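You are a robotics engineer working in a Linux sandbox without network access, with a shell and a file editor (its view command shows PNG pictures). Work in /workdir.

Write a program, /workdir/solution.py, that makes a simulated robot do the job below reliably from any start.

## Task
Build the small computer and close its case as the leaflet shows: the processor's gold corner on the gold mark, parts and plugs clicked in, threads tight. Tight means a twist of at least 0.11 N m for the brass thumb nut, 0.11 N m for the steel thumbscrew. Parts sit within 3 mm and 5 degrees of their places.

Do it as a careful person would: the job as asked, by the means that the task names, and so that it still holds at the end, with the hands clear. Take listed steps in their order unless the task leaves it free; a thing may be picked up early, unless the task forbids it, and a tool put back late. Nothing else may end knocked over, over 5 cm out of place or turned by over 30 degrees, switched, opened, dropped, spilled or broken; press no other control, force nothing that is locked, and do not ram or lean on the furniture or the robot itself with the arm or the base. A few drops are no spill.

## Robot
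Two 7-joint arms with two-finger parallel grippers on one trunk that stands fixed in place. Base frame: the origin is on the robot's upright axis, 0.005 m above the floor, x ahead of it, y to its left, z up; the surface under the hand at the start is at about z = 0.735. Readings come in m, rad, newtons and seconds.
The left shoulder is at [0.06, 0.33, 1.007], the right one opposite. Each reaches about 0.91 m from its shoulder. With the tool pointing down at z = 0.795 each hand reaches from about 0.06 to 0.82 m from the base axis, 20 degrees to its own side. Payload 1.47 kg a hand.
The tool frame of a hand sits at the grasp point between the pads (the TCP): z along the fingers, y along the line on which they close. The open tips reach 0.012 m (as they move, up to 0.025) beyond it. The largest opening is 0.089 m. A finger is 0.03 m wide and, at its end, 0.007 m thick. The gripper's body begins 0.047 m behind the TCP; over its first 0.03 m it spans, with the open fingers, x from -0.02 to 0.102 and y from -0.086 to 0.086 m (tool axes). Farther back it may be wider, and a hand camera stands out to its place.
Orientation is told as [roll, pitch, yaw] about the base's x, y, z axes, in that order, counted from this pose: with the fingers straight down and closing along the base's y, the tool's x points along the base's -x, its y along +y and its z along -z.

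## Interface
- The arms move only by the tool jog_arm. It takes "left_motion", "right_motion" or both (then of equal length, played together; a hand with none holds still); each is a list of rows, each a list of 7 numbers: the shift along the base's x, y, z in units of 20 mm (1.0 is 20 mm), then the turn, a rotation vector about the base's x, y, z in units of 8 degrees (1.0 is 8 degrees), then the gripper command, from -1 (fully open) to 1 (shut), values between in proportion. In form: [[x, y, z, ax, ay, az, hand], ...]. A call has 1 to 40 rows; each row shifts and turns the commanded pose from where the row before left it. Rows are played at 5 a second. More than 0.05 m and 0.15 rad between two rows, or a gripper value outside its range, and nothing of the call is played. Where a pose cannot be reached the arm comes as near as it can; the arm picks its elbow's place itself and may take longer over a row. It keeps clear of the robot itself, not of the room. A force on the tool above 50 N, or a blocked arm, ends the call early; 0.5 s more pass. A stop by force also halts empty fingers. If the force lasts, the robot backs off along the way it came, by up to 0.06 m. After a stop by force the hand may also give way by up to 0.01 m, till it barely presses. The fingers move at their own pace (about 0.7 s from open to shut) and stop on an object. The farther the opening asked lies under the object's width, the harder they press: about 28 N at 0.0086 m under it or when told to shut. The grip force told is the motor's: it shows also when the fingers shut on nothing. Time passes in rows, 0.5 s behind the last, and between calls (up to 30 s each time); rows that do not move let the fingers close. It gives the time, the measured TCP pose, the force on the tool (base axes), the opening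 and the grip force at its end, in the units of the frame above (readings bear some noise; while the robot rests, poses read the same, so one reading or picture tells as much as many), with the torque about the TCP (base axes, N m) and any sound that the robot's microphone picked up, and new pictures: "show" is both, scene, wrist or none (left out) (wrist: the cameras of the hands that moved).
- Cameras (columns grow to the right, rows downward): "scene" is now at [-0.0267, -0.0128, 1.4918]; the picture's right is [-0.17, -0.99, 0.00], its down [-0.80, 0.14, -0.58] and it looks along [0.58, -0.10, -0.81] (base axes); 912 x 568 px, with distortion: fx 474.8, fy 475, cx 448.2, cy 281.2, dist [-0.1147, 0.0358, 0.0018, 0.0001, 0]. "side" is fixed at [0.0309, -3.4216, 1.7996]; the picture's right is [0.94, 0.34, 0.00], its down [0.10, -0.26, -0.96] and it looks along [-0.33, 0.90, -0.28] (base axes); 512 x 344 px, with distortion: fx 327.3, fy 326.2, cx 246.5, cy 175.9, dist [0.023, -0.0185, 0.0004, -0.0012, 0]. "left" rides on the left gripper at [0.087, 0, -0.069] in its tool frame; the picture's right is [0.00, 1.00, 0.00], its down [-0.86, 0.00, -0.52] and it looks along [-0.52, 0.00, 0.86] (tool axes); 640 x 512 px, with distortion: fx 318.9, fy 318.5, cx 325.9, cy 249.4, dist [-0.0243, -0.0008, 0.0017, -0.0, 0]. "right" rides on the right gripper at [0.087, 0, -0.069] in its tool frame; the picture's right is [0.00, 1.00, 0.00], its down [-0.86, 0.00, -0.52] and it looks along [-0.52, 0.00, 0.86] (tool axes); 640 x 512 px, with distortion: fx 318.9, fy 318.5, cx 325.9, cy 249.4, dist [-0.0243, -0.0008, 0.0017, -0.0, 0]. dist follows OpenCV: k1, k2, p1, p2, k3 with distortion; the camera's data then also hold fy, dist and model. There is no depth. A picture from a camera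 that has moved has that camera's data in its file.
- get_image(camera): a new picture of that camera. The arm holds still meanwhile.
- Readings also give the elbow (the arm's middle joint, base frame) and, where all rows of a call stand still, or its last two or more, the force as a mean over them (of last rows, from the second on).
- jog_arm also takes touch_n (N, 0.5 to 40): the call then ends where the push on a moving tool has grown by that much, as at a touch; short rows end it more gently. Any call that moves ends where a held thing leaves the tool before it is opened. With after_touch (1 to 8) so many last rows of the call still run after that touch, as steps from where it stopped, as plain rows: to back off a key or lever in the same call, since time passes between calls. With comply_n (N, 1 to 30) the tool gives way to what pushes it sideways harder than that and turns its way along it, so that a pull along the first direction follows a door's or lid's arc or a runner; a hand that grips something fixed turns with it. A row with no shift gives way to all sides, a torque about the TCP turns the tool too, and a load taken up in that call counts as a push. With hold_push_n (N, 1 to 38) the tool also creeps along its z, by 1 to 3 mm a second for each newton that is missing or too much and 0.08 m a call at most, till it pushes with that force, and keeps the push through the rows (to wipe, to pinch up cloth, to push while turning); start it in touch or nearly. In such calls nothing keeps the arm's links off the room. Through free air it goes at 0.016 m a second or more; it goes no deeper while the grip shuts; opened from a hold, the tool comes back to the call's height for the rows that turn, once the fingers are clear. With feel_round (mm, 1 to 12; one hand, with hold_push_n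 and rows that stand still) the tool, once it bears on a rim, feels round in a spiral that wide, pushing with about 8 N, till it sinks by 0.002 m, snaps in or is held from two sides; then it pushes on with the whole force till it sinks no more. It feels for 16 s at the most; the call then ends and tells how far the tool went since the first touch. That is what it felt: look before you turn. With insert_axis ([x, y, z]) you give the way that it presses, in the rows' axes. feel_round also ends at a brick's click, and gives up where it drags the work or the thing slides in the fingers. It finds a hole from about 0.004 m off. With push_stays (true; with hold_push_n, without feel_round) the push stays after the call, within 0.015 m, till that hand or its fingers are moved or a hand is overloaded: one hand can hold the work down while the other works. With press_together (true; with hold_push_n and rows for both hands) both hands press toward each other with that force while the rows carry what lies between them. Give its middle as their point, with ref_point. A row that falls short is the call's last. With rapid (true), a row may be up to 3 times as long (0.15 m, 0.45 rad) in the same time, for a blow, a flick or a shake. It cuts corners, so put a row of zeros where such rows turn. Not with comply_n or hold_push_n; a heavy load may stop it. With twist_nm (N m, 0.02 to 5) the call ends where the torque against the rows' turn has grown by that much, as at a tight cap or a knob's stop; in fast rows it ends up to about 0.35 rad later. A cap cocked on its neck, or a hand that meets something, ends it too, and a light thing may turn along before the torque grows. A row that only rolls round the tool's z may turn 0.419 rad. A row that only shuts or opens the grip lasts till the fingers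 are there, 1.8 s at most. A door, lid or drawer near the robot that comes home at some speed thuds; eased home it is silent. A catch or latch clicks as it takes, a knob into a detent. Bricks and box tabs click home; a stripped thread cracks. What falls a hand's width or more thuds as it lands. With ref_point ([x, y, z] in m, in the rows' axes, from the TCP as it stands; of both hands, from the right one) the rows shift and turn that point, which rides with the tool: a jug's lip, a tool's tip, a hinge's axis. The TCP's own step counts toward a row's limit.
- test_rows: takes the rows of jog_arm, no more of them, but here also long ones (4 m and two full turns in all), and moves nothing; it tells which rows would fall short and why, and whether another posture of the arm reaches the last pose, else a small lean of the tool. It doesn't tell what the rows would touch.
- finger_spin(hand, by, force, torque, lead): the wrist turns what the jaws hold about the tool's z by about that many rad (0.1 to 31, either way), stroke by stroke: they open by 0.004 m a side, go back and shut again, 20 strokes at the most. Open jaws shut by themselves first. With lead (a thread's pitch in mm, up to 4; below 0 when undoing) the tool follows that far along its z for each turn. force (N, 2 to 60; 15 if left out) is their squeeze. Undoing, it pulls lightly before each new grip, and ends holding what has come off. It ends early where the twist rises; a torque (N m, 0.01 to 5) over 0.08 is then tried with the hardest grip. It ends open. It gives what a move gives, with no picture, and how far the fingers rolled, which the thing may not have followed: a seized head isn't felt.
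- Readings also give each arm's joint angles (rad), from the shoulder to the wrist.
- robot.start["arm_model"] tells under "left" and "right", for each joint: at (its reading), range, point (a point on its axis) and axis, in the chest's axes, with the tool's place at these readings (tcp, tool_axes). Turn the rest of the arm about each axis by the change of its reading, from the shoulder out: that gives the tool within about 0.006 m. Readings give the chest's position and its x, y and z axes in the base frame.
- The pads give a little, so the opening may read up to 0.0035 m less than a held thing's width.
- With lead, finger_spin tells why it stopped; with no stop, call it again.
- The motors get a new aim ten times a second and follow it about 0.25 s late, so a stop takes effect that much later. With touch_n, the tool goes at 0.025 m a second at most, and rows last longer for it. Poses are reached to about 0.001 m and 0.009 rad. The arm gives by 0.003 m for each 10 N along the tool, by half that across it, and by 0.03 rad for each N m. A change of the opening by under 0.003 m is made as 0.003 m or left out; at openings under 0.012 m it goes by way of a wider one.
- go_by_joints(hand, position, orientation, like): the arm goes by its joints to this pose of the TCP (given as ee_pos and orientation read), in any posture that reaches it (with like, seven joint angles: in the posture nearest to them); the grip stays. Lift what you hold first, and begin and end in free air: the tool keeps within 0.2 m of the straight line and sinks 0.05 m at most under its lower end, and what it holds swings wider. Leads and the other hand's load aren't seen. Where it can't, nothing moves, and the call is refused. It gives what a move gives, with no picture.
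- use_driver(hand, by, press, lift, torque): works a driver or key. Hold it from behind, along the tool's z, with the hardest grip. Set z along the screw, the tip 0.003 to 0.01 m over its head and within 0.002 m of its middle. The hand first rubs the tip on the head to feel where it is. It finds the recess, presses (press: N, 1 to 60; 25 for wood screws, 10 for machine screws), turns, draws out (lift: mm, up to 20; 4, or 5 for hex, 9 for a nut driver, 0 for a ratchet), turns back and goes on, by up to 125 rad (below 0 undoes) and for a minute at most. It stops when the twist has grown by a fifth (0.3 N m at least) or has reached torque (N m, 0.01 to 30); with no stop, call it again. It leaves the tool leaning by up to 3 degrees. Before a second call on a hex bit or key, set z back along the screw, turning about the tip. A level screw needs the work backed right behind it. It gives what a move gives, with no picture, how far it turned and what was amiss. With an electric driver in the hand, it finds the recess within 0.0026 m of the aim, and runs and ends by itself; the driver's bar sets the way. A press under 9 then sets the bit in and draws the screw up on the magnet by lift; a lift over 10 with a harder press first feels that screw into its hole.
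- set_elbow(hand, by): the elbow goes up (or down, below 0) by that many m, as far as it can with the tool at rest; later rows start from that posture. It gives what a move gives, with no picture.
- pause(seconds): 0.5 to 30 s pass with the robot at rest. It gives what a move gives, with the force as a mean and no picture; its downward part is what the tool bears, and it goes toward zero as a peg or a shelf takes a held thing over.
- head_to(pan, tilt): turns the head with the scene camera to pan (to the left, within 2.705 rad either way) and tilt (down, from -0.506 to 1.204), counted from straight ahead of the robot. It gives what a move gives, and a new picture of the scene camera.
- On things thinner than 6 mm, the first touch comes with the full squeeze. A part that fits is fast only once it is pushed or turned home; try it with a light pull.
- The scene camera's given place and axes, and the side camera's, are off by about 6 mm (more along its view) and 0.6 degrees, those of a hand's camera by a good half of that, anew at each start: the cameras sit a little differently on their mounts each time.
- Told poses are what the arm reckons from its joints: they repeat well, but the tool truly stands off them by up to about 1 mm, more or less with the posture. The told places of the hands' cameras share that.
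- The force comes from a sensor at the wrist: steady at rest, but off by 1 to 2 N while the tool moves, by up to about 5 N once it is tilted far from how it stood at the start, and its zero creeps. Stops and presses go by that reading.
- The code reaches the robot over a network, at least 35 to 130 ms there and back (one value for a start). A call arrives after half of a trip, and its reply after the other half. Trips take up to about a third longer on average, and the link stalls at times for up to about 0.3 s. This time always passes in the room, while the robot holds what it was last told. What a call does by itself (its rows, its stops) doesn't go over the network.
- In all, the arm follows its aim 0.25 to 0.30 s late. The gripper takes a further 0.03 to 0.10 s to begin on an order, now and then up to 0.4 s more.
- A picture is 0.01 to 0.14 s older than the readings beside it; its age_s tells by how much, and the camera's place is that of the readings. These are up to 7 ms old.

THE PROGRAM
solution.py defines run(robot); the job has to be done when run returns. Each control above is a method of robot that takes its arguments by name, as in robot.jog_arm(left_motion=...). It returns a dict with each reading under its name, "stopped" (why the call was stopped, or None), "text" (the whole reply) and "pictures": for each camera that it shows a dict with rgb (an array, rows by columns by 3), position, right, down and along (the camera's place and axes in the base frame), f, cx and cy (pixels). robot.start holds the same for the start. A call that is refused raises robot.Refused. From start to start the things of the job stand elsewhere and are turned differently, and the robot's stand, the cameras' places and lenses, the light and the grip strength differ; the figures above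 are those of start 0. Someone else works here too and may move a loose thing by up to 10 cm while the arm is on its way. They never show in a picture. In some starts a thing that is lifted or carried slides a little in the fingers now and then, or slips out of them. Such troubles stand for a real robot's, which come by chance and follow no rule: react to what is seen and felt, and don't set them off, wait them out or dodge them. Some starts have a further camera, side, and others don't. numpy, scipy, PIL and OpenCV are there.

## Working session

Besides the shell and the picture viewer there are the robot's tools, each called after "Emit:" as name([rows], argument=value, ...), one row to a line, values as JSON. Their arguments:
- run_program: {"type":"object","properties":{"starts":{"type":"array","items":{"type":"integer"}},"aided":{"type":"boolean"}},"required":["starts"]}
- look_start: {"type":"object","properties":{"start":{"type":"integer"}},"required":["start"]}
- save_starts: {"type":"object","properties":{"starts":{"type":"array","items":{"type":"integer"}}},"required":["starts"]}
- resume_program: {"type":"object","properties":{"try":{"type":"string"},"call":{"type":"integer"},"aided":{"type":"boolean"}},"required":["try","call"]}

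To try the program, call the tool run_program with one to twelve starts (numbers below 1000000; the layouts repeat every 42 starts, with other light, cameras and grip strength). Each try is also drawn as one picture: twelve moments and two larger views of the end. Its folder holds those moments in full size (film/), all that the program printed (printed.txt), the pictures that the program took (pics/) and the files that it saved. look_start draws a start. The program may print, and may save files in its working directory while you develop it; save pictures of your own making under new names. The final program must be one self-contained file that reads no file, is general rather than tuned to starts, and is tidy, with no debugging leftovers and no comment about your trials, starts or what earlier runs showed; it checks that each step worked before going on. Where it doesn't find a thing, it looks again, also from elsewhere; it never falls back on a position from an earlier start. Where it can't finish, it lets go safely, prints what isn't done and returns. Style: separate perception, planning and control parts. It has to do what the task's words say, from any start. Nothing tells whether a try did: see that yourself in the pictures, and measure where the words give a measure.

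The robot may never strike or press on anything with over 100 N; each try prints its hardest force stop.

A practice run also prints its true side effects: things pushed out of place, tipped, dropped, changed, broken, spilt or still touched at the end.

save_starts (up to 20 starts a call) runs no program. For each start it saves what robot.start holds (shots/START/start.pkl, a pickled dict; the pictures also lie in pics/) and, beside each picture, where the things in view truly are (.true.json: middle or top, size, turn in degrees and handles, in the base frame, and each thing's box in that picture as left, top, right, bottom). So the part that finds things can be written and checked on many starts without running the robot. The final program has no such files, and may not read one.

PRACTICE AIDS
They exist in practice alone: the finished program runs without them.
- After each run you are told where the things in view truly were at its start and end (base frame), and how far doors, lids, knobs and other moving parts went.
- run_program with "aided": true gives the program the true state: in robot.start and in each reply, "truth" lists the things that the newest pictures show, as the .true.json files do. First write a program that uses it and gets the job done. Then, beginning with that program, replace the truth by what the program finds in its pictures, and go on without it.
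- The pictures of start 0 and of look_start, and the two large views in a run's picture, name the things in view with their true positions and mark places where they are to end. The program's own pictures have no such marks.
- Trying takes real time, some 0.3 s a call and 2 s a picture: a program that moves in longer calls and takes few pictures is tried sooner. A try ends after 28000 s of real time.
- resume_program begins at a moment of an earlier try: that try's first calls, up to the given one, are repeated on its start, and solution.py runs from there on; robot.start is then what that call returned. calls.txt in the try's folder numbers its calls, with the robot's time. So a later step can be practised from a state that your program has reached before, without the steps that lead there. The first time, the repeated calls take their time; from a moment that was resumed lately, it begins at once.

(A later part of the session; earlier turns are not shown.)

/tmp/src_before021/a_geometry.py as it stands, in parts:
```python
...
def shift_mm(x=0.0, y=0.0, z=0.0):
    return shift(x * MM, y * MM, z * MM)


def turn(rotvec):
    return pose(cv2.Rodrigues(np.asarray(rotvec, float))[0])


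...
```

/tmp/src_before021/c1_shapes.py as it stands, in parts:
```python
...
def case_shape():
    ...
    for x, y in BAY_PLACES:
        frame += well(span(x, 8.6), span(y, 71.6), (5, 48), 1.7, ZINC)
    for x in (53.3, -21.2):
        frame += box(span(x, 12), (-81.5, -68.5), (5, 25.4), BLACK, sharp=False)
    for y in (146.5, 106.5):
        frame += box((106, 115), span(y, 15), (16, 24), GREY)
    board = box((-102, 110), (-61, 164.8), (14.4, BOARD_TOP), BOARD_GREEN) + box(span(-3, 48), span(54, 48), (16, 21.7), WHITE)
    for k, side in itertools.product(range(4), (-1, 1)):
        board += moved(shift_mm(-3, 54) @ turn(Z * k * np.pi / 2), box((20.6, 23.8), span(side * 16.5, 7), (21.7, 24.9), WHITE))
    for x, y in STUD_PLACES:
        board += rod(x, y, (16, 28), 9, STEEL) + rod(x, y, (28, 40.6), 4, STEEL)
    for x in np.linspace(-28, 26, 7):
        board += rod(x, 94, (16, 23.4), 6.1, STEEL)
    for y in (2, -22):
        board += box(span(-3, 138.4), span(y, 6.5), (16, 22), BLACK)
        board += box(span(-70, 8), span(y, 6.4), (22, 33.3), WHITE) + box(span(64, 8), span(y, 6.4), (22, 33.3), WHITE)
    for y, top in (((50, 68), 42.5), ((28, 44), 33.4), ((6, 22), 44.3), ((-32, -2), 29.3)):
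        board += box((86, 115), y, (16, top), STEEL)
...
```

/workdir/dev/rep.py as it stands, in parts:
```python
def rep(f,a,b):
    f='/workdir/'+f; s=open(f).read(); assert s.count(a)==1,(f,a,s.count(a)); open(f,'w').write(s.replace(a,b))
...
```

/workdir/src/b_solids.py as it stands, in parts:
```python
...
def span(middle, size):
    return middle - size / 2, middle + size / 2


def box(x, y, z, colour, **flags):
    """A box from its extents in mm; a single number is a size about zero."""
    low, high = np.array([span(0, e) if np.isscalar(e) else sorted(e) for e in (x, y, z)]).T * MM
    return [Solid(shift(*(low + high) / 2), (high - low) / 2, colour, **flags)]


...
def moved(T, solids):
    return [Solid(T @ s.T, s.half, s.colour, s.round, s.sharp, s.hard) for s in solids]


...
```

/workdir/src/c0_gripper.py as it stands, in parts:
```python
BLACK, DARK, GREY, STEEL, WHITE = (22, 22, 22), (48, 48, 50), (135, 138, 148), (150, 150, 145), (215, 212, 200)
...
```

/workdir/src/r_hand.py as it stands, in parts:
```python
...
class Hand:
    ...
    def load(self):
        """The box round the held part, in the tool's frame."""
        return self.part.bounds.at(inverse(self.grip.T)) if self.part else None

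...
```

```bash
cd /workdir && cat src/d_vision.py; cat dev/anch.py; ls runs | tail -30; ls runs/022_start51 | head -30
```

```text
# ======================================================================================
# Perception: pictures, and fitting shapes to the edges in them
# ======================================================================================

LUMA = np.array([0.3, 0.5, 0.2], np.float32)


class View:
    """A picture of a hand's camera. `mount` is that camera's calibrated error, shared by its views."""

    def __init__(self, picture, mount, blinds, joints=None):
        self.rgb = np.ascontiguousarray(picture["rgb"], np.uint8)
        axes = np.array([picture["right"], picture["down"], picture["along"]]).T
        self.told = pose(Rotation.from_matrix(axes).as_matrix(), picture["position"])
        self.K = np.array([[picture["f"], 0, picture["cx"]], [0, picture.get("fy", picture["f"]), picture["cy"]], [0, 0, 1]])
        self.dist = np.array(picture.get("dist", np.zeros(5)), float)
        self.mount, self.blinds, self.joints = mount, blinds, joints
        self.touch = None  # where the finger tips were, if they touched the board meanwhile

    @classmethod
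    def imagined(cls, T):
        """A blank view from a camera pose, for telling what would be in sight."""
        blank = dict(zip(("right", "down", "along", "position"), T[:3].T), rgb=np.zeros((512, 640, 3), np.uint8), f=320, cx=320, cy=256)
        return cls(blank, np.eye(4), FLOOR[:0])

    @property
    def T(self):
        return self.told @ self.mount

    @property
    def eye(self):
        return self.T[:3, 3]

    def correct(self, change):
        self.told, self.blinds = change @ self.told, self.blinds.at(change)

    def project(self, points):
        local = apply(inverse(self.T), points)
        x, y = np.moveaxis(np.clip(local[..., :2] / np.maximum(local[..., 2:], 1e-4), -1.6, 1.6), -1, 0)
        k1, k2, p1, p2 = self.dist[:4]
        r2 = x * x + y * y
        bulge = 1 + k1 * r2 + k2 * r2 * r2
        return np.stack([self.K[0, 0] * (x * bulge + 2 * p1 * x * y + p2 * (r2 + 2 * x * x)) + self.K[0, 2],
                         self.K[1, 1] * (y * bulge + p1 * (r2 + 2 * y * y) + 2 * p2 * x * y) + self.K[1, 2]], -1)

    def shows(self, pixels, border=3):
        return np.all((pixels >= border) & (pixels < np.array(self.rgb.shape[1::-1]) - 1 - border), -1)

    def sample(self, pixels):
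        """Colours at a two-dimensional array of pixels."""
        low, high = np.maximum(pixels.min((0, 1)) - 3, 0).astype(int), (pixels.max((0, 1)) + 4).astype(int)
        smooth = cv2.GaussianBlur(self.rgb[low[1]:high[1], low[0]:high[0]].astype(np.float32), (0, 0), 0.6)
        return cv2.remap(smooth, (pixels - low).astype(np.float32), None, cv2.INTER_LINEAR, borderMode=cv2.BORDER_REPLICATE)


class Edges:
    """The edges of a placed shape that one view shows, with the change of colour expected across each."""
    STEP = 0.5

    def __init__(self, view, shape, scenery, spacing):
        eye, focal = view.eye, view.K[0, 0]
        points, tangents, owners = shape.outline(eye, spacing / focal)
        keep = view.shows(view.project(points)) & (np.abs(np.sum(unit(points - eye) * tangents, 1)) < 0.95)
        points, tangents, owners = points[keep], tangents[keep], owners[keep]
        depth = np.linalg.norm(points - eye, axis=1)
        rays = unit(points - eye)
        across = unit(np.cross(rays, tangents))
        world = Shape.join([shape, scenery, view.blinds])
        distance, index, normal = (a.reshape(2, len(points), *a.shape[1:]) for a in
                                   world.cast(eye, np.concatenate([rays + s * across / focal for s in (-0.2, 0.2)])))
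        colour = world.colour[index] * (0.62 + 0.38 * normal[..., 2:])
        contrast = 2 * (colour[1] - colour[0]) / (colour.sum(0) + 40) * (index.min(0) >= 0)[:, None]
        keep = ((distance.min(0) > depth * (1 - 3 / focal)) & (index == owners).any(0)
                & ((np.abs(contrast).max(1) > 0.15) | (np.sum(normal[0] * normal[1], 1) < 0.5)))
        self.view, self.points, self.owners, self.contrast = view, points[keep], owners[keep], contrast[keep]
        self.inward = np.diff((index[:, keep] < len(shape)).astype(int), axis=0)[0]
        self.pixels = view.project(self.points)
        self.along = unit(view.project(self.points + tangents[keep] * 1e-4) - self.pixels)
        self.normal = self.along[:, ::-1] * (1, -1)
        gain = np.sum((view.project(self.points + across[keep] * 1e-4) - self.pixels) * self.normal, 1) / 1e-4
        self.normal *= np.sign(gain)[:, None]
        self.pull = across[keep] * np.abs(gain)[:, None]
        self.weight = np.clip(np.abs(self.contrast).max(1) / 0.6, 0.35, 1)

    def jacobian(self, T):
        """Pixels that each edge moves across itself for a shift and turn of the shape in its own frame."""
        pull = self.pull @ T[:3, :3]
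        return np.c_[pull, np.cross(apply(inverse(T), self.points), pull)]

    def response(self, reach):
        """How much the picture looks like each edge at offsets of up to `reach` pixels across it."""
        count = int(reach / self.STEP) + 1
        if not len(self.points):
            return np.zeros((0, 2 * count - 1), np.float32)
        line = self.pixels[:, None] + self.normal[:, None] * (np.arange(-count, count + 1) * self.STEP)[:, None]
        profile = self.view.sample(np.concatenate([line + s * self.along[:, None] for s in (-1, 0, 1)], 1))
        profile = profile.reshape(len(line), 3, -1, 3).mean(1)
        slope = (profile[:, 2:] - profile[:, :-2]) / (profile.mean(1, keepdims=True) + 20)
        light, expected = slope @ LUMA, self.contrast @ LUMA
        light = np.where(np.abs(expected)[:, None] > 0.55, np.maximum(light * np.sign(expected)[:, None], 0), 0.7 * np.abs(light))
        tint = self.contrast - self.contrast.mean(1, keepdims=True)
        tint /= np.maximum(np.linalg.norm(tint, axis=1, keepdims=True), 0.25)
        return np.maximum(light + np.einsum("nsc,nc->ns", slope, tint), 0).astype(np.float32)


def twisted(T, twist):
    return rigid(T @ pose(turn(twist[3:])[:3, :3], twist[:3]))


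def twist_between(A, B):
    D = inverse(A) @ B
    return np.r_[D[:3, 3], rotvec_of(D)]


def freedom(T, shifts, turns, frame=None):
    """How far a pose may be off (mm along, degrees about a frame's axes), as twists in its own frame."""
    local = inverse(T) @ (shift(*T[:3, 3]) if frame is None else frame)
    axes, origin = local[:3, :3].T, local[:3, 3]
    twists = np.block([[axes, np.zeros((3, 3))], [np.cross(origin, axes), axes]])
    sizes = np.r_[np.broadcast_to(shifts, 3) * MM, np.broadcast_to(turns, 3) * DEG]
    return (twists * sizes[:, None])[sizes > 0]


def peaks(response):
    """Offsets (pixels) and strengths (0 to 1) of the local maxima in rows of edge responses."""
    before, here, after = response[:, :-2], response[:, 1:-1], response[:, 2:]
    is_peak = (here > before) & (here >= after)
    nudge = np.clip((after - before) / (2 * np.maximum(2 * here - before - after, 1e-6)), -0.5, 0.5)
    offsets = (np.arange(here.shape[1]) - here.shape[1] // 2 + nudge) * Edges.STEP
    return offsets, is_peak * here ** 2 / (here ** 2 + 0.05 ** 2)


@dataclass
class Fit:
    """A fitted pose; support is the share of the expected edges that the pictures show in place."""
    T: np.ndarray
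    support: float = 0.0
    count: int = 0
    covariance: np.ndarray = None
    colour: float = 0.0
    presence: float = 0.0
    doubts: int = 0

    @property
    def merit(self):
        return self.support * (0.3 + self.colour) * (1 + 0.7 * self.presence) * min(1, self.count / 80) * 0.85 ** self.doubts


def search_edges(edges, T, free, tries):
    """The offsets (in units of the freedom, up to two) at which the edges best meet the pictures."""
    J = np.concatenate([e.jacobian(T) for e in edges]) @ free.T
    weight = np.concatenate([e.weight for e in edges])
    sway = np.sqrt(np.mean(J ** 2, 0))
    reach = float(np.clip(2.2 * np.linalg.norm(J, axis=1).max(), 4, 45))
    response = np.concatenate([e.response(reach) for e in edges])
    thin = slice(None, None, 1 + len(J) // 400)
    J, weight, response = J[thin].astype(np.float32), weight[thin].astype(np.float32), response[thin]
    response = response / (response + 0.08)
    response -= 0.6 * ndimage.uniform_filter1d(response, 17, axis=1)
    rows, random = np.arange(len(J)) * response.shape[1], np.random.default_rng(0)
    offsets = np.vstack([np.zeros(len(free)), random.uniform(-2, 2, (2500, len(free)))])
    mesh = (np.prod(np.maximum(4 * sway, 1)) / len(offsets)) ** (1 / max(1, np.sum(4 * sway > 1)))
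    for blur in (max(mesh, 1), max(mesh / 2, 0.7), max(mesh / 4, 0.4)):
        table = ndimage.maximum_filter1d(response, 1 + 2 * int(blur), axis=1).ravel()
        cells = np.clip(offsets.astype(np.float32) @ J.T / Edges.STEP + response.shape[1] / 2, 0, response.shape[1] - 1)
        ranked, best = offsets[np.argsort(-(table[cells.astype(np.int32) + rows] @ weight))[:200]], []
        while len(ranked) and len(best) < 6:
            best.append(ranked[0])
            ranked = ranked[np.linalg.norm((ranked - ranked[0]) * sway, axis=1) > max(1.2, blur)]
        scatter = random.normal(size=(150 * len(best), len(free))) * np.minimum(0.7 * blur / (sway + 1e-6), 0.7)
        offsets = np.vstack([best, np.clip(np.repeat(best, 150, 0) + scatter, -2.3, 2.3)])
    return best[:tries]


def settle_edges(edges, T, free, offset, reach):
    """Robust least squares from an offset: the step to take, the support and the step's covariance."""
    J = np.concatenate([e.jacobian(T) for e in edges]) @ free.T
    weight = np.concatenate([e.weight for e in edges])
    places, strength = peaks(np.concatenate([e.response(reach) for e in edges]))
    step, rows = np.zeros(len(free)), np.arange(len(J))
    for width in np.geomspace(reach / 2.5, 0.6, 6):
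        pull = strength / (1 + ((places - (J @ step)[:, None]) / width) ** 2) ** 2
        nearest = pull.argmax(1)
        weighted = J.T * (pull[rows, nearest] * weight) * 2
        information = weighted @ J + np.eye(len(free))
        step = np.linalg.solve(information, weighted @ places[rows, nearest] - offset)
    met = strength * np.exp(-((places - (J @ step)[:, None]) / 0.9) ** 4)
    return step, met.max(1) @ weight / weight.sum(), np.linalg.inv(information)


def fit_shape(shape, guess, free, views, scenery, spacing=4.0, tries=1):
    """The pose near a guess, within the given freedom, at which the shape's edges meet the pictures."""
    def edges_at(offset):
        T = twisted(guess, offset @ free)
        edges = [Edges(view, shape.at(T), scenery, spacing) for view in views]
        return T, edges, sum(len(e.points) for e in edges)

    best = Fit(guess)
    T, edges, count = edges_at(np.zeros(len(free)))
    if count < 10:
        return best
    for offset in search_edges(edges, T, free, tries) if tries else [np.zeros(len(free))]:
        for reach in (5, 3):
            T, edges, count = edges_at(offset)
            if count < 10:
                break
            step, support, covariance = settle_edges(edges, T, free, offset, reach)
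            offset = offset + step
        else:
            if support > best.support:
                best = Fit(twisted(guess, offset @ free), support, count, free.T @ covariance @ free)
    return best
exec(open('/workdir/dev/lab.py').read()); exec(open('/workdir/dev/fake.py').read())
# anch.py RUN_startK n...: case + hood overlay in the views of fit dumps
log=lambda *a:None
D='runs/'+sys.argv[1]; ims=[]
for n in sys.argv[2:]:
    d=pickle.load(open(glob.glob(f'{D}/f_{int(n):03d}_*')[0],'rb')); B,S,P,_=state(int(D.split('start')[1]),d['part'])
    for t,T in zip(S.things,d['things']): t.T=T
    for k,T in d['views']:
        v=load_view(glob.glob(f'{D}/v_{k:03d}_*')[0]); v.told=T
        ims.append(overlay(v,Shape.join([S.case.placed]+[S.hood.placed]*S.hood.seated),S.scenery(S.case,S.hood),1.25,crop=(0,0,640,512)))
mont(ims,2,1)
020_start26
020_start27
020_start28
020_start29
020_start30
020_start31
021_start0
021_start12
021_start13
021_start16
021_start17
021_start19
021_start2
021_start29
021_start3
021_start5
021_start8
021_start9
022_start42
022_start43
022_start44
022_start45
022_start46
022_start47
022_start48
022_start49
022_start50
022_start51
022_start52
022_start53
cal.pkl
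calls.txt
f_069_processor.pkl
f_069_processor_holder.pkl
f_080_processor.pkl
f_090_processor.pkl
f_1017_middle-disk.pkl
f_1033_middle-disk.pkl
f_1050_front-disk.pkl
f_1050_front-disk_holder.pkl
f_1065_front-disk.pkl
f_106_cooler.pkl
f_1081_front-disk.pkl
f_1099_hood.pkl
f_119_cooler.pkl
f_1202_hood_holder.pkl
f_125_cooler.pkl
f_143_rear-thumb-nut.pkl
f_148_rear-thumb-nut.pkl
f_155_rear-thumb-nut.pkl
f_170_rear-thumb-nut.pkl
f_173_rear-thumb-nut.pkl
f_282_rear-thumb-nut.pkl
f_294_front-thumb-nut.pkl
f_299_front-thumb-nut.pkl
f_307_front-thumb-nut.pkl
f_313_front-thumb-nut.pkl
f_319_front-thumb-nut.pkl
f_333_front-thumb-nut.pkl
f_440_front-thumb-nut.pkl
```

```bash
cd /workdir && cat dev/tr.py dev/lab.py dev/fake.py | head -150; cat dev/views.py; ls runs/022_start51/t_* 
```

```text
exec(open('/workdir/dev/lab.py').read()); exec(open('/workdir/dev/fake.py').read())
note_fit=note_trace=lambda *a:None
def traces(run,tag=''): return sorted(glob.glob(f'/workdir/runs/{run}/t_*{tag}*.pkl'),key=lambda f:int(f.split('/t_')[1].split('_')[0]))
def load_trace(f):
    """builder in the state of a trace dump"""
    global log
    d=pickle.load(open(f,'rb')); D=os.path.dirname(f); i=int(D.split('start')[1]); M=pickle.load(open(D+'/cal.pkl','rb'))[0]
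    keep,log=log,lambda *a:None; B,S,P,_=state(i); log=keep
    for t,(T,home,seated,misses) in zip(S.things,d['things']):
        t.T,t.misses=T,misses
        if isinstance(t,Part): t.home,t.seated=home,seated
    p=next(p for p in S.parts if p.name==d['part']); lv=functools.lru_cache(None)(lambda n:load_view(glob.glob(f'{D}/v_{n:03d}_*')[0],M))
    V=[lv(n) for n in d['views']]; pairs=[(lv(a),lv(b)) for a,b in d['pairs']]
    return B,S,p,V,pairs,d['former']
def truth(f,V):
    out={}
    for v in V:
        u=os.path.dirname(f)+'/u_%03d.pkl'%v.n
        if os.path.exists(u):
            t=pickle.load(open(u,'rb')); out.update({str(x.get('middle')):x for x in (t if isinstance(t,list) else sum(t.values(),[]))})
    return list(out.values())
def crop(v,point,half,S=None,sc=None,size=300):
    c=v.project(np.array(point)); r=int(half*v.K[0,0]/np.linalg.norm(v.eye-point)); x,y=np.clip(c,r,(640-r,512-r)).astype(int)
    return overlay(v,S or TRAY.at(shift(z=-5)),sc or FLOOR,crop=(x-r,y-r,x+r,y+r),size=size,dots=S is not None)
if __name__=='__main__' and sys.argv[0].endswith('tr.py'):
    ims=[]; o=dict(a.split('=') for a in sys.argv[1:] if '=' in a); k=int(o.get('k',2))
    for a in (a for a in sys.argv[2:] if '=' not in a):
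        s,tag,n=a.split(':'); f=traces(f'{sys.argv[1]}_start{s}',tag)[int(n)]; B,S,p,V,pairs,former=load_trace(f)
        log=(lambda *a:print(*a)) if 'v' in o else lambda *a:None
        tr=Trace(p,former,pairs,S.bench.placed,S.scenery(p)); m=S.find(p,V,tr); print(a,'merit %.2f'%m,(p.centre*1e3).round(),pp(p.T)[3:],'home' if p.home else '')
        at=p.centre if m>LEAST_MERIT or not tr.spots else tr.spots[0]
        W=sorted(V,key=lambda v:np.linalg.norm(v.eye-at))[:k]
        ims+=[crop(v,at,p.size+0.025,p.placed if j==0 else None,S.scenery(p),int(o.get('size',300))) for j,v in enumerate(W)]
    mont(ims,int(o.get('cols',4)),1)
import glob,os,sys,pickle,time
os.makedirs('/tmp/t',exist_ok=True); os.chdir('/tmp/t')
for _f in sorted(glob.glob('/workdir/src/*.py'))+['/workdir/dev/devlog.py']: exec(compile(open(_f).read(),_f,'exec'))
os.chdir('/workdir'); sys.path.insert(0,'/workdir/dev')
from tools import mont
np.set_printoptions(precision=2,suppress=True,linewidth=200,legacy='1.25')
log=print
def load_view(f,mounts=None):
    d=pickle.load(open(f,'rb')); v=View.__new__(View); v.touch=None; v.__dict__.update(d); v.blinds=Shape(*d['blinds']); v.mount=np.eye(4) if mounts is None else mounts[v.side]; v.name=os.path.basename(f)[2:-4]; v.n=int(v.name.split('_')[0]); return v
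def load_run(run,mounts=None,pat='*'):
    return sorted((load_view(f,mounts) for f in glob.glob(f'/workdir/runs/{run}/v_{pat}.pkl')),key=lambda v:v.n)
def gam(im,g=0.7): return (255*(im/255.)**g).astype(np.uint8)
def upright(v,im):
    d=v.T[2,:2] if v.T[2,2]>-0.95 else v.T[0,:2]
    if abs(d[1])>abs(d[0]): return np.ascontiguousarray(im if d[1]<0 else im[::-1,::-1])
    return np.ascontiguousarray(np.rot90(im,1 if d[0]>0 else -1))
def onz(v,uv,z):
    n=cv2.undistortPoints(np.array(uv,float).reshape(-1,1,2),v.K,v.dist).reshape(-1,2); r=np.c_[n,np.ones(len(n))]@v.T[:3,:3].T
    return v.eye+r*((z-v.eye[2])/r[:,2])[:,None]
def overlay(v,S,scenery,scale=3,g=0.7,crop=None,pad=8,size=None,dots=True):
    e=Edges(v,S,scenery,2.5)
    if not len(e.points): crop=crop or (0,0,640,512)
    x0,y0,x1,y1=crop or (*np.maximum(e.pixels.min(0)-pad,0).astype(int),*(e.pixels.max(0)+pad).astype(int))
    if size: scale=size/max(x1-x0,y1-y0)
    im=cv2.resize(gam(v.rgb[y0:y1,x0:x1,::-1],g),None,fx=scale,fy=scale,interpolation=cv2.INTER_CUBIC)
    if len(e.points) and dots:
        pl,st=peaks(e.response(3)); ok=(st*(abs(pl)<0.8)).max(1)>0.4
        for q,o in zip((e.pixels-(x0,y0)+.5)*scale-.5,ok): cv2.circle(im,tuple((q*8).astype(int)),7 if scale>1.5 else 3,(255,255,0) if o else (255,0,255),-1,cv2.LINE_8,3)
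    return upright(v,im)
class Fake:
    """kinematic stand-in"""
    class Refused(Exception): pass
    def __init__(s,i):
        s.start=pickle.load(open(f'/workdir/shots/{i}/start.pkl' if i<12 else f'/workdir/known/{i}_start.pkl','rb')); s.d=dict(s.start,stopped=None); s.d.pop('arm_model'); s.d['pictures']=pickle.load(open('/workdir/shots/0/start.pkl','rb'))['pictures']; s.H={k:Hand(s,k,s.d) for k in('left','right')}
    def go_by_joints(s,hand,position,orientation,like): s.d.update({hand+'_ee_pos':position,hand+'_orientation':orientation,hand+'_joint angles':like}); s.d['time']+=2.5; s.d['stopped']=None; return dict(s.d)
    def jog_arm(s,**k):
        far={}
        for side,h in s.H.items():
            T=h.T
            for r in k.get(side+'_motion',[]):
                T=pose((turn(np.array(r[3:6])*8*DEG)@T)[:3,:3],T[:3,3]+np.array(r[:3])*.02); s.d[side+'_width']=max((1-r[6])*WIDEST/2,s.w.get(side,0)); s.d['time']+=.2
            if side+'_motion' in k:
                Q=h.kinematics.postures(T)
                while not len(Q): T=stepped(T,0.2*step_between(T,h.T)); Q=h.kinematics.postures(T); far['out of reach']=1
                q=Q[np.abs(Q-h.joints).max(1).argmin()]
                s.go_by_joints(side,T[:3,3],Rotation.from_matrix((T@TOOL_DOWN)[:3,:3]).as_euler('xyz'),q); s.d['time']-=2
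        s.last=str(k.keys()); return dict(s.d,stopped='twist' if 'twist_nm' in k else None,**far)
    last=''; w={}
    def finger_spin(s,**k): return dict(s.d,stopped='torque asked')
    def get_image(s,camera): return s.d
def dry(i,run,only=()):
    global save_view,ATTEMPTS
    save_view=lambda *a:None; ATTEMPTS=3
    R=Fake(i); B=Builder(R); S=B.scene; F=pickle.load(open(f'/workdir/known/{i}.pkl','rb'))[1]
    def fc(v): S.case.T=F[0]; S.bench.T=F[1]; S.leaflet.T=F[0]@shift(.18,.33); return True
    def ff(v):
        log('views',len(v))
        for t,T in zip(S.things,F): t.T=T
        return True
    S.find_case=fc; S.calibrate=lambda *v:True; S.orient=lambda *a:None; S.find_fixtures=ff; B.track_down=lambda p:False; S.find=lambda p,v,t=None:setattr(p,'astray',False) or 1; S.follow=lambda *a,**k:True; S.anchor=lambda v:[np.eye(4)]*len(v)
    g=B.grasp
    def grasp(st,p,*a): R.w[st.hand.side]=st.grip.width; return g(st,p,*a)
    B.grasp=grasp; S.settle=lambda *a:None; sd=B.screw_down; B.screw_down=lambda *a:sd(*a) or True; ph=B.press_home; B.press_home=lambda p:ph(p) or B.planner.pressing(p) is not None
    def pr(h,*a): h.clicked=True; return 0
    B.press=pr; ld=B.lay_down
    def lay(h):
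        p=h.part; ld(h); m=apply(p.T,p.middle); r=min((flat_pose(0,0,S.level,a*DEG)@r for r in p.rests for a in range(0,360,5)),key=lambda T:min(gap(T@w,p.T)[1] for w in p.twins)); p.T=shift(*(m-apply(r,p.middle))[:2])@r
    B.lay_down=lay
    B.survey()
    for p in S.parts:
        t=time.time(); log('PART',p.name)
        try:
            if not only or any(o in p.name for o in only): persist(B.install,p)
        except Exception as e: log('GAVEUP',p.name,e if isinstance(e,Failed) else traceback.format_exc())
        for h in B.hands: h.part=None
        p.T=S.case.T@p.seat; p.seated=True; p.home=('case',p.seat); log('  cpu %.1f'%(time.time()-t))
    log('calls',NCALL[0],'time',R.d['time']); return B
def state(i,upto=None):
    """builder with the scene of start i, parts before `upto` seated, hands parked"""
    global save_view
    save_view=lambda *a:None
    R=Fake(i); B=Builder(R); S=B.scene
    for t,T in zip(S.things,pickle.load(open(f'/workdir/known/{i}.pkl','rb'))[1]): t.T=T
    for h in B.hands: h.swing(B.planner.parked[h])
    for p in S.parts:
        if upto is None or upto in p.name: return B,S,B.planner,p
        p.T=S.case.T@p.seat; p.seated=True; p.home=('case',p.seat)
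# views.py run n1 n2 ... [cols=] [w=]: saved views, upright
exec(open('/workdir/dev/lab.py').read())
o=dict(cols=3,w=420); o.update({a.split('=')[0]:int(a.split('=')[1]) for a in sys.argv if '=' in a}); ims=[]
for a in sys.argv[1:]:
    if 'start' in a: run=a
    elif '=' not in a:
        for f in sorted(glob.glob(f'runs/{run}/v_{int(a):03d}_*' if a.isdigit() else f'runs/{run}/v_*{a}*')):
            v=load_view(f); im=upright(v,cv2.resize(gam(v.rgb[:,:,::-1]),None,fx=o['w']/640,fy=o['w']/640,interpolation=cv2.INTER_AREA)); cv2.putText(im,v.name[:9],(3,14),0,.5,(0,255,255)); ims.append(im)
mont(ims,o['cols'],1)
runs/022_start51/t_1133_hood.pkl
```

```bash
cd /workdir && cat src/ee_trace.py src/e_detect.py
```

```text
def changes(view, earlier, level, alike):
    """How clearly (0 to 1) each pixel differs from an earlier view from the same station; mere shade counts only as far as `alike`."""
    points = view.eye * (1, 1, 0) + [(x, y, level) for x in (-0.15, 0.15) for y in (-0.2, 0.2)]
    warp = cv2.findHomography(earlier.project(points), view.project(points))[0]
    old = cv2.warpPerspective(earlier.rgb, warp, view.rgb.shape[1::-1], borderMode=cv2.BORDER_REPLICATE)
    new, old = (np.log(cv2.GaussianBlur(rgb.astype(np.float32), (0, 0), 0.8) + 30) for rgb in (view.rgb, old))
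    old += np.median(new - old, (0, 1))
    apart = cv2.medianBlur(new - np.clip(new, cv2.erode(old, None), cv2.dilate(old, None)), 3)
    shade = apart @ LUMA
    return 1 - np.exp(-np.sum((apart - shade[..., None]) ** 2, 2) / 0.06 ** 2 - (0.2 + alike) * (shade / 0.18) ** 2)


class Trace:
    """For each cell of the space over the bench: how much the changes in the views speak for (1) or against (-1) a lost part there."""
    CELL, LAYERS = 0.003, 55

    def __init__(self, part, former, pairs, bench, scenery):
        self.part, self.points = part, part.shape.inner_points(60)[0]
        corners = bench.corners()
        self.origin = np.r_[corners.min(0)[:2], corners[:, 2].max()]
        tops = np.zeros(self.cells(corners).max(0)[:2], np.float32)
        for cells in sorted(self.cells(scenery.corners()).reshape(-1, 8, 3), key=lambda cells: cells[:, 2].max()):
            cv2.fillConvexPoly(tops, cv2.convexHull(cells[:, 1::-1].astype(np.int32)), float(cells[:, 2].max()))
        self.ground = self.origin[2] + self.CELL * cv2.erode(tops, np.ones((5, 5)))
        middles = self.origin + self.CELL * (np.dstack([*np.indices(tops.shape), 0 * tops]) + 0.5)
        self.volume, count = np.zeros((*tops.shape, self.LAYERS), np.float32), np.zeros((*tops.shape, self.LAYERS), np.uint8)
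        for view, old in pairs:
            alike = kinship(view.rgb, part.shape).clip(0, 1)
            changed = changes(view, old, self.origin[2], alike)
            present = np.where(silhouette(view, part.shape.at(former)), np.maximum(1 - changed, 0.6 * alike), changed)
            hidden = silhouette(view, Shape.join([view.blinds, old.blinds]))[::3, ::3]
            for layer in reversed(range(self.LAYERS)):
                pixels = view.project(middles + layer * self.CELL * Z)
                shown = np.nonzero(view.shows(pixels))
                columns, rows = pixels[shown].round().astype(int).T
                seen, solid = ~hidden[rows // 3, columns // 3], tops[shown] > layer
                self.volume[(*shown, layer)] += seen * (2 * present[rows, columns] - 1)
                count[(*shown, layer)] += seen
                hidden[rows[solid] // 3, columns[solid] // 3] = True
        self.volume /= count + np.float32(0.5)

    def cells(self, points):
        return ((points - self.origin) / self.CELL).astype(int)

    def look_up(self, table, points):
        return table.flat[np.ravel_multi_index(np.moveaxis(self.cells(points), -1, 0)[:table.ndim], table.shape, "clip")]

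    def presence(self, T, offset=0):
        """How well the part fills the trace at a pose and an offset from it; either may be an array of them."""
        return self.look_up(self.volume, apply(T, self.points) + offset).mean(-1)

    def spots(self):
        """The places on the bench over which the trace is strongest."""
        blur = 0.5 * np.median(self.part.bounds.half) / self.CELL
        strength = functools.reduce(np.maximum, (cv2.GaussianBlur(layer.T.clip(0, 1) ** 2, (0, 0), blur) for layer in self.volume.T))
        is_peak = (strength == ndimage.maximum_filter(strength, int(2.5 * self.part.size / self.CELL))) & (strength > 0.02 + 0.4 * strength.max())
        cells = np.argwhere(is_peak)[np.argsort(-strength[is_peak])[:3]]
        log("  trace", [(((self.origin[:2] + self.CELL * cell) * 1e3).astype(int).tolist(), round(float(strength[tuple(cell)]), 2)) for cell in cells])  #DEV
        return [self.origin + self.CELL * np.r_[cell + 0.5, 0] for cell in cells]

    def placement(self, spot, attitude, play):
        """How well the part fills the trace near a spot, on or over the ground and within some play of an attitude, and its pose then."""
        random, corners = np.random.default_rng(0), self.part.shape[self.part.shape.hard].corners()
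        spreads, best = np.r_[0.4 * self.part.size * np.ones(2), 0.02, play, play, np.pi], np.r_[spot[:2], np.zeros(4)][None]
        for share, count in ((1, 1000), (0.3, 400), (0.1, 200)):
            options = np.vstack([best, np.repeat(best, count // len(best), 0) + share * spreads * random.normal(size=(count, 6))])
            poses = np.tile(np.eye(4), (len(options), 1, 1))
            poses[:, :3, :3], poses[:, :2, 3] = Rotation.from_euler("xyz", options[:, 3:]).as_matrix(), options[:, :2]
            poses, hover = poses @ attitude, options[:, 2].clip(0, None)
            points = apply(poses, self.points)
            foot = np.max(self.look_up(self.ground, points) - points[..., 2], 1) + points[..., 2].min(1)
            poses[:, 2, 3] += foot + hover - apply(poses, corners)[..., 2].min(1)
            scores = self.presence(poses) - 2 * hover
            best, spreads[5] = options[np.argsort(-scores)[:10]], 0.5
        T = poses[scores.argmax()]
        return scores.max() * np.linalg.det(np.cov(apply(T, self.points)[:, :2].T)) ** 0.25, T

    def flat_poses(self):
        """Poses in which the part may lie: on each of its faces at each spot."""
        return [self.placement(spot, T, 0)[1] for spot in self.spots for T in self.part.rests]

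    def tipped_poses(self):
        """The likeliest poses among all that the part can take."""
        options = [self.placement(spot, T, 10 * DEG) for T in self.part.rests + self.part.leanings() for spot in self.spots]
        return [T for _, T in sorted(options, key=lambda option: -option[0])[:16]]
def likeness(rgb, colour):
    """How well pixels agree with a colour (0 to 1), allowing for shade and a colour cast."""
    apart = np.log((np.asarray(rgb, np.float32) + 15) / (np.asarray(colour, np.float32) + 15))
    shade = apart @ LUMA
    leeway = (0.04 + 0.4 * np.var(np.log(np.add(colour, 15)), -1)).astype(np.float32)
    return np.exp(-((apart * apart) @ LUMA - shade * shade) / leeway - ((shade + 0.15) / 0.75) ** 2)


def kinship(rgb, shape):
    """How much more pixels look like a shape than like the bench."""
    return np.max([likeness(rgb, colour) for colour in np.unique(shape.colour[shape.hard], axis=0)], 0) - likeness(rgb, BENCH_BLUE)


def colour_agreement(placed, views, scenery):
    """How well the pictures show a placed shape's colours where it should be in sight."""
    points, solids = placed.inner_points(80)
    agreement = [np.zeros(1)]
    for view in views:
        index, pixels = Shape.join([placed, scenery, view.blinds]).cast(view.eye, unit(points - view.eye))[1], view.project(points)
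        seen = view.shows(pixels) & (index >= 0) & (index < len(placed))
        if seen.any():
            agreement.append(likeness(view.sample(pixels[None, seen])[0], placed.colour[index[seen]]))
    return np.concatenate(agreement).mean()


def clearest_views(views, placed, scenery, count=4):
    """The views that show the most of a placed shape."""
    corners = placed.bounds().corners()
    points = 0.6 * corners + 0.4 * corners.mean(0)

    def worth(view):
        depth = np.linalg.norm(points - view.eye, axis=1)
        free = Shape.join([scenery, view.blinds]).cast(view.eye, unit(points - view.eye))[0] > depth - 0.01
        return np.mean(free * view.shows(view.project(points)) / depth)

    ranked = sorted(((worth(view), i) for i, view in enumerate(views)), reverse=True)
    return [views[i] for value, i in ranked[:count] if value > 0]


def silhouette(view, placed):
    """The pixels that a placed shape covers, with a narrow margin."""
    covered = np.zeros(view.rgb.shape[:2], np.uint8)
    for corners in placed.corners().reshape(-1, 8, 3):
        if np.mean(apply(inverse(view.T), corners)[:, 2]) > 0.012:
            cv2.fillConvexPoly(covered, cv2.convexHull(view.project(corners).astype(np.int32)), 1)
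    return cv2.dilate(covered, None) > 0


def colour_spots(shape, radius, grid, views, hiding, count):
    """The points of an even, level grid at which a round patch of a shape's colours stands out most from the bench."""
    total, weight = np.zeros((2, *grid.shape[:2]))
    for view in views:
        pixels = view.project(grid).astype(np.float32)
        seen = cv2.remap(np.uint8(~silhouette(view, Shape.join([view.blinds, hiding]))), pixels, None, cv2.INTER_NEAREST) > 0
        rgb, steep = cv2.remap(view.rgb, pixels, None, cv2.INTER_LINEAR)[seen], unit(view.eye - grid[seen])[:, 2] ** 8
        total[seen] += steep * kinship(rgb, shape)
        weight[seen] += steep
    cells = radius / np.linalg.norm(grid[0, 1] - grid[0, 0])
    value, seen = total / (weight + 1e-6), (weight > 1e-4).astype(float)
    around = ndimage.uniform_filter(value, int(6 * cells)) / (ndimage.uniform_filter(seen, int(6 * cells)) + 1e-6)
    score = ndimage.gaussian_filter((value - around) * seen, 0.6 * cells, mode="constant")
    is_peak = (score == ndimage.maximum_filter(score, int(3 * cells))) & (score > 0.05)
    log("  spots", [((p[:2] * 1e3).astype(int).tolist(), round(s, 2)) for s, p in sorted(zip(score[is_peak], grid[is_peak]), key=lambda a: -a[0])[:count]])  #DEV
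    return grid[is_peak][np.argsort(-score[is_peak])[:count]]


def edge_field(rgb, shape, blur):
    """For each pixel: the doubled direction across the edge there, and the way toward a shape's colours."""
    logs = np.log(rgb.astype(np.float32) + 15)
    dx, dy = (cv2.Sobel(logs, cv2.CV_32F, *order, scale=1 / 8) for order in ((1, 0), (0, 1)))
    xx, yy, xy = (cv2.GaussianBlur(product @ LUMA, (0, 0), 0.6) for product in (dx * dx, dy * dy, dx * dy))
    energy = xx + yy + 0.06 ** 2
    directions = np.dstack([(xx - yy) / energy, 2 * xy / energy, *np.gradient(4 * kinship(rgb, shape))[::-1]]).astype(np.float32)
    return cv2.GaussianBlur(directions, (0, 0), blur) - cv2.GaussianBlur(directions, (0, 0), 4 * blur)


def sweep(shape, guess, reach, leeway, views, scenery, trace=None):
    """The best score and pose among all level shifts (up to reach) and turns (up to leeway degrees) of a shape."""
    placed = shape.at(guess)
    middle, radius = placed.bounds().centre[0], np.linalg.norm(placed.bounds().half[0, :2])
    chosen = clearest_views(views, placed, scenery, 4 if radius > 0.1 else 2)
    pixel = min((np.linalg.norm(view.eye - middle) / view.K[0, 0] for view in chosen), default=MM)
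    step = max(1.5 * pixel, reach / 25, min(radius / 15, 0.003))
    ticks = np.linspace(-reach, reach, 1 + 2 * int(np.ceil(reach / step)))
    offsets, placed = np.array([(x, y, 0) for x in ticks for y in ticks]), placed[placed.radius > radius / 25]
    fields, best = [], (0.0, guess)
    for view in chosen:
        around = np.maximum(view.project(middle + Shape.CORNERS * (placed.bounds().radius[0] + reach + 5 * step)), 0).astype(int)
        window = np.s_[around[:, 1].min():around[:, 1].max() + 9, around[:, 0].min():around[:, 0].max() + 9]
        fields.append(np.zeros((*view.rgb.shape[:2], 4), np.float32))
        fields[-1][window] = edge_field(view.rgb[window], shape, 0.4 * step / pixel)
    for heading in np.arange(15 - leeway, leeway, 30) * DEG:
        turned = shift(*middle) @ turn(Z * heading) @ shift(*-middle)
        edges = [Edges(view, placed.at(turned), scenery, 2 + 0.15 * radius / pixel) for view in chosen]
        edges = [(e, field) for e, field in zip(edges, fields) if len(e.points)]
        count = int(np.ceil(30 * DEG * radius / step / 1.2))
        for angle in ((np.arange(count) + 0.5) / count - 0.5) * 30 * DEG:
            further, score = shift(*middle) @ turn(Z * angle) @ shift(*-middle), np.zeros(len(offsets))
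            for e, field in edges:
                pixels = e.view.project(offsets[:, None] + apply(further, e.points)).astype(np.float32)
                across = np.arctan2(e.normal[:, 1], e.normal[:, 0]) - angle
                expected = np.c_[e.weight * np.cos(2 * across), e.weight * np.sin(2 * across),
                                 e.inward * np.cos(across), e.inward * np.sin(across)].astype(np.float32)
                score += cv2.remap(field, pixels, None, cv2.INTER_LINEAR).reshape(len(offsets), -1) @ expected.ravel()
            score /= 20 + sum(e.weight.sum() for e, _ in edges)
            T = further @ turned @ guess
            if trace:
                score *= 1 + trace.presence(T, offsets[:, None])
            if score.max() > best[0]:
                best = score.max(), shift(*offsets[score.argmax()]) @ T
    return sweep(shape, best[1], 0.025, 15, views, scenery) if reach > 0.08 else best


def fan_likeness(T, view, scenery):
    """How well a view shows the fan's four struts and its seven twisted blades where a pose has them."""
    eye = apply(inverse(T), view.eye) / MM - 30 * Z
    side = np.sign(eye[0])
    angle, radius = np.meshgrid(np.linspace(0, 2 * np.pi, 112, endpoint=False), np.arange(14.5, 27, 1.5))
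    face = np.dstack([np.full_like(angle, 12.5 * side), radius * np.cos(angle), radius * np.sin(angle)])
    points = apply(T, (face + 30 * Z) * MM)
    solid = Shape.join([FAN.at(T), scenery, view.blinds]).cast(view.eye, unit(points - view.eye).reshape(-1, 3))[1].reshape(angle.shape)
    seen = (solid > 0) & (solid < len(FAN)) & view.shows(view.project(points))
    x, y, z = (eye + np.multiply.outer((np.linspace(-9, 7.5, 12) - eye[0]) / (12.5 * side - eye[0]), face - eye)).transpose(3, 1, 2, 0)
    out = np.hypot(y, z) - 20
    clear = seen & (out.min(2) > -7) & (np.abs(face[..., 1:]).min(2) > 3.5)
    if clear.sum() < 50:
        return 0.0
    red, _, blue = np.log(view.sample(view.project(points)) + 15).transpose(2, 0, 1)
    struts = np.mean(((red - ndimage.uniform_filter1d(red, 16, axis=1, mode="wrap") - 0.3) * seen)[:, ::28]) * side
    swirl = np.unwrap(np.arctan2(z, y)) / DEG - 1.4 - (2.37 - 0.059 * out + 0.024 * x) * x + (1.11 + 0.168 * out) * out
    on_blade = np.any((np.diff(swirl // (360 / 7)) != 0) & (out[..., 1:] < 7.2), 2)[clear]
    tint = (blue - red)[clear] - (blue - red)[clear].mean()
    return unit(eye)[0] ** 2 * (struts + on_blade @ np.tanh(tint / (tint.std() + 0.01)) / seen.size)


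def surface_colours(shape, T, places, view, scenery):
    """The logarithms of the colours at some places (mm) on a shape, weighted by nearness; zeros unless the view shows them all."""
    points = apply(T, np.array(places) * MM)
    depth, pixels = np.linalg.norm(points - view.eye, axis=1), view.project(points)
    free = Shape.join([shape.at(T), scenery, view.blinds]).cast(view.eye, unit(points - view.eye))[0] > depth - 0.002
    return np.log(view.sample(pixels[None])[0] + 15) / depth.mean() if np.all(free & view.shows(pixels)) else 0 * points


def gold_likeness(T, view, scenery):
    """How much yellower than the rest of the processor's lid a view is where a pose has its gold corner."""
    red, green, blue = surface_colours(PROCESSOR, T, [(-16, 16, 4.8), (-13, 16, 4.8), (-16, 13, 4.8), (0, 15, 4.8)], view, scenery).T
    yellow = (red + green) / 2 - blue
    return max(0, yellow[:3].mean() - yellow[3] - 0.4)


def edge_likeness(shape, T, view, scenery):
    """How many more of a shape's edges than by chance a view shows where a pose has them."""
    fit = fit_shape(shape, T, freedom(T, 0.5, 0.5), [view], scenery, 3, 0)
    return fit.count * (fit.support - 0.28)


def contact_likeness(T, view, scenery):
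    """How well a view shows a memory module's strip of contacts, and the dark notch in it, where a pose has them."""
    red = surface_colours(MEMORY, T, [(x, 0, 2.2) for x in (6.5, 7.7, 8.9, -6.5, -7.7, -8.9)], view, scenery)[:, 0]
    return red[3:].min() - red[:3].min() + 0.1 * edge_likeness(MEMORY, T, view, scenery)


MARKINGS = {FAN: (FAN_TURNS, fan_likeness), PROCESSOR: (turns(4), gold_likeness),
            MEMORY: ([face @ side for face in turns(2, X, 21) for side in turns(2)], contact_likeness),
            HEAT_SINK: ([face @ side for face in turns(2, X, 9.85) for side in turns(4)[:2]],
                        functools.partial(edge_likeness, HEAT_SINK))}
```

```bash
cd /workdir && OMP_NUM_THREADS=1 python dev/tr.py 022 51:hood:0 v=1 2>&1 | tail -12; python - <<'E'
import pickle
d=pickle.load(open('/workdir/runs/022_start51/t_1133_hood.pkl','rb')); print(d['pairs'],d['views'])
E
OMP_NUM_THREADS=1 python dev/views.py 022_start51 1123 1125 1127 1129 cols=2 w=640
```

```text
  trace [([462, -422], 0.18), ([432, -254], 0.11), ([426, -230], 0.1)]
  swept [([468, -417], 0.12), ([475, -425], 0.12), ([470, -426], 0.1), ([449, -238], 0.09)]
search right thumbscrew (0.14 s0.16 c0.51 p0.12 n152 [ 468. -418.  757.]) (0.14 s0.26 c0.36 p-0.27 n197 [ 451. -240.  740.]) (0.12 s0.22 c0.39 p-0.29 n196 [ 450. -240.  740.])
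  swept [([469, -424], 0.16), ([471, -425], 0.13), ([470, -418], 0.12), ([471, -430], 0.11)]
search right thumbscrew (0.34 s0.38 c0.51 p0.16 n93 [ 470. -420.  758.]) (0.11 s0.32 c0.37 p0.15 n141 [ 469. -425.  762.]) (0.09 s0.26 c0.46 p0.10 n83 [ 469. -423.  759.])
    settle right thumbscrew 0.35 0.39 [-0.21 -2.07 -0.19 -0.89  0.21 -1.34] [-0.07 -2.07  0.27 -3.13 -0.42  0.7 ]
51:hood:0 merit 0.34 [ 468. -420.  758.] [170.9  33.3  83.2] 
[(1107, 1088), (1109, 1090), (1111, 1092), (1113, 1094)] [1107, 1109, 1111, 1113, 1116, 1118, 1120, 1122, 1125, 1127, 1129, 1131, 1133]
```

```bash
cd /workdir && OMP_NUM_THREADS=1 python dev/views.py 022_start51 1116 1118 1120 1125 1127 1129 cols=3 w=520
```

```text
(no output)
```

View /tmp/m.png

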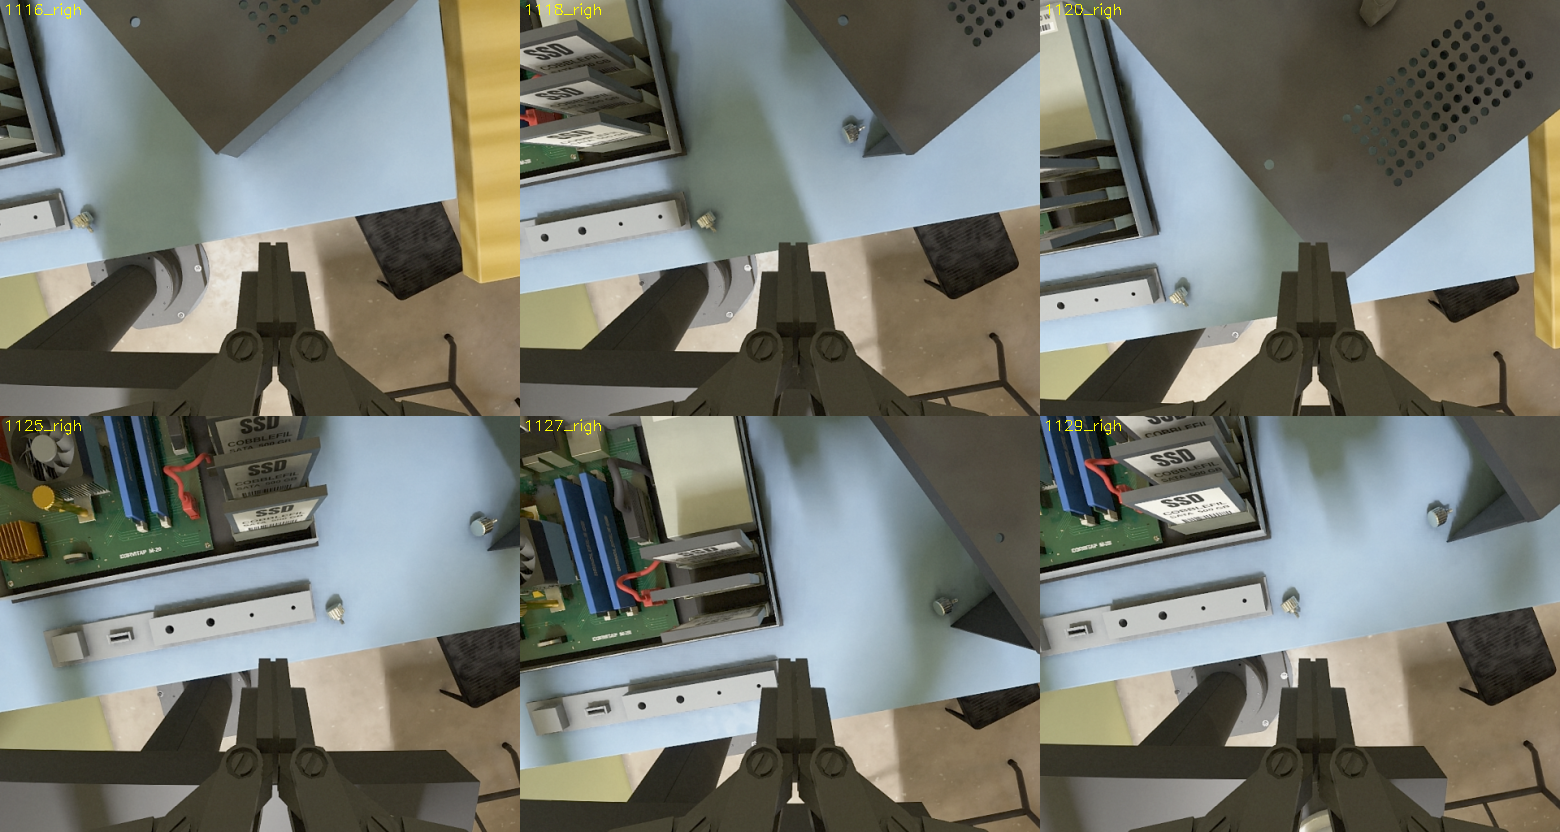

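```bash
cd /workdir && cp -r src /tmp/src_022 && python - <<'E'
exec(open('/workdir/dev/rep.py').read())
f='src/c1_shapes.py'
rep(f,'''        board += moved(shift_mm(-3, 54) @ turn(Z * k * np.pi / 2), box((20.6, 23.8), span(side * 16.5, 7), (21.7, 24.9), WHITE))
''','''        lug = [box((20.6, 23.8), span(side * 16.5, 7), (21.7, 24.9), WHITE), box((21.8, 23.8), span(side * 16.5, 7), (24.9, 25.8), WHITE, sharp=False)]
        board += moved(shift_mm(-3, 54) @ turn(Z * k * np.pi / 2), sum(lug, []))
''')
E
cat dev/rep.py; cat dev/refan.py dev/refs.py; cat dev/felt.py; OMP_NUM_THREADS=1 python dev/fits.py 022_start44 90 size=600 cols=2 pad=25
```

```text
def rep(f,a,b):
    f='/workdir/'+f; s=open(f).read(); assert s.count(a)==1,(f,a,s.count(a)); open(f,'w').write(s.replace(a,b))
def between(f,a,b,new):
    f='/workdir/'+f; s=open(f).read(); assert s.count(a)==1,(f,a,s.count(a)); i=s.index(a); j=s.index(b,i+1) if b else len(s); open(f,'w').write(s[:i]+new+s[j:])
# re-orients the fan in saved surveys -> /workdir/known/N.pkl (mounts, poses)
exec(open('/workdir/dev/lab.py').read())
os.makedirs('known',exist_ok=True)
for i in map(int,sys.argv[1:]):
    run=sorted(glob.glob(f'runs/*_start{i}/found.pkl'))[-1].split('/')[1]
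    S=Scene(parts_in_order()); M=pickle.load(open(f'runs/{run}/cal.pkl','rb'))[0]
    for t,T in zip(S.things,pickle.load(open(f'runs/{run}/found.pkl','rb'))): t.T=T
    S.settle(S.parts[10],load_run(run,M,'*survey'))
    pickle.dump((M,[t.T for t in S.things]),open(f'known/{i}.pkl','wb'))
exec(open('/workdir/dev/lab.py').read())
import re
for f in sorted(glob.glob(f'runs/{sys.argv[1]}_start*/log.txt')):
    N=int(f.split('start')[1].split('/')[0]); seen=set(); L=open(f).read().split('\n')
    for i,l in enumerate(L):
        if l.startswith('REFUSED'):
            side,ctl=l.split()[1:3]
            q=np.array(re.search(r'\[(.*?)\]',l)[1].split(),float)
            g=lambda k: np.array(re.search(k+r"': array\(\[(.*?)\]",l)[1].split(','),float)
            if ctl!='go_by_joints': print(N,i+1,side,ctl); continue
            key=tuple(q)+tuple(g('like'))
            if key in seen: continue
            seen.add(key)
            print(N,i+1,side[0],'q',q,'d',(g('like')-q).round(2),'to',g('position'), 'OK' if L[i+1].lstrip().startswith('#') else '')
import sys,glob,re
name=sys.argv[2]
for f in sorted(glob.glob('/workdir/runs/%s_*/log.txt'%sys.argv[1])):
    on=False; rows=[]; last=None
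    for l in open(f):
        if l.startswith('PART'):
            on=name in l
            if on: rows.append('\n   ')
        if not on: continue
        m=re.search(r'(over seat|down\?|wiggled \S+|FELT|started|RESULT).*?\[(.*?)\]',l)
        if m:
            v=[float(x) for x in m[2].split()]
            if m[1]=='RESULT':
                rows.append('n%s'%last); last=None
            elif m[1]=='over seat': rows.append('o(%.1f,%.1f|%.0f,%.0f)'%(v[0],v[1],v[3],v[4]))
            else: rows.append('%s%.1f'%({'d':'d','w':'w','F':'F','s':'s'}[m[1][0]],v[2]))
        m=re.search(r'stroke (\d+) .*?F \[(.*?)\]',l)
        if m:
            last=m[1]
            if m[1]=='3': rows.append('f(%s)'%','.join('%.0f'%float(x) for x in m[2].split()))
        if l.startswith('FAILED'): rows.append('X')
    print(f.split('/')[-2][-2:],' '.join(rows)[5:])Traceback (most recent call last):
  File "/workdir/dev/fits.py", line 16, in <module>
    S,p,V,d=load_fit(run,n)
            ~~~~~~~~^^^^^^^
  File "/workdir/dev/fits.py", line 4, in load_fit
    d=pickle.load(open(sorted(glob.glob(f'/workdir/runs/{run}/f_{int(n):03d}_*.pkl'))[0],'rb')); S=Scene(parts_in_order())
                       ~~~~~~~~~~~~~~~~~~~~~~~~~~~~~~~~~~~~~~~~~~~~~~~~~~~~~~~~~~~~~~^^^
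IndexError: list index out of range
```

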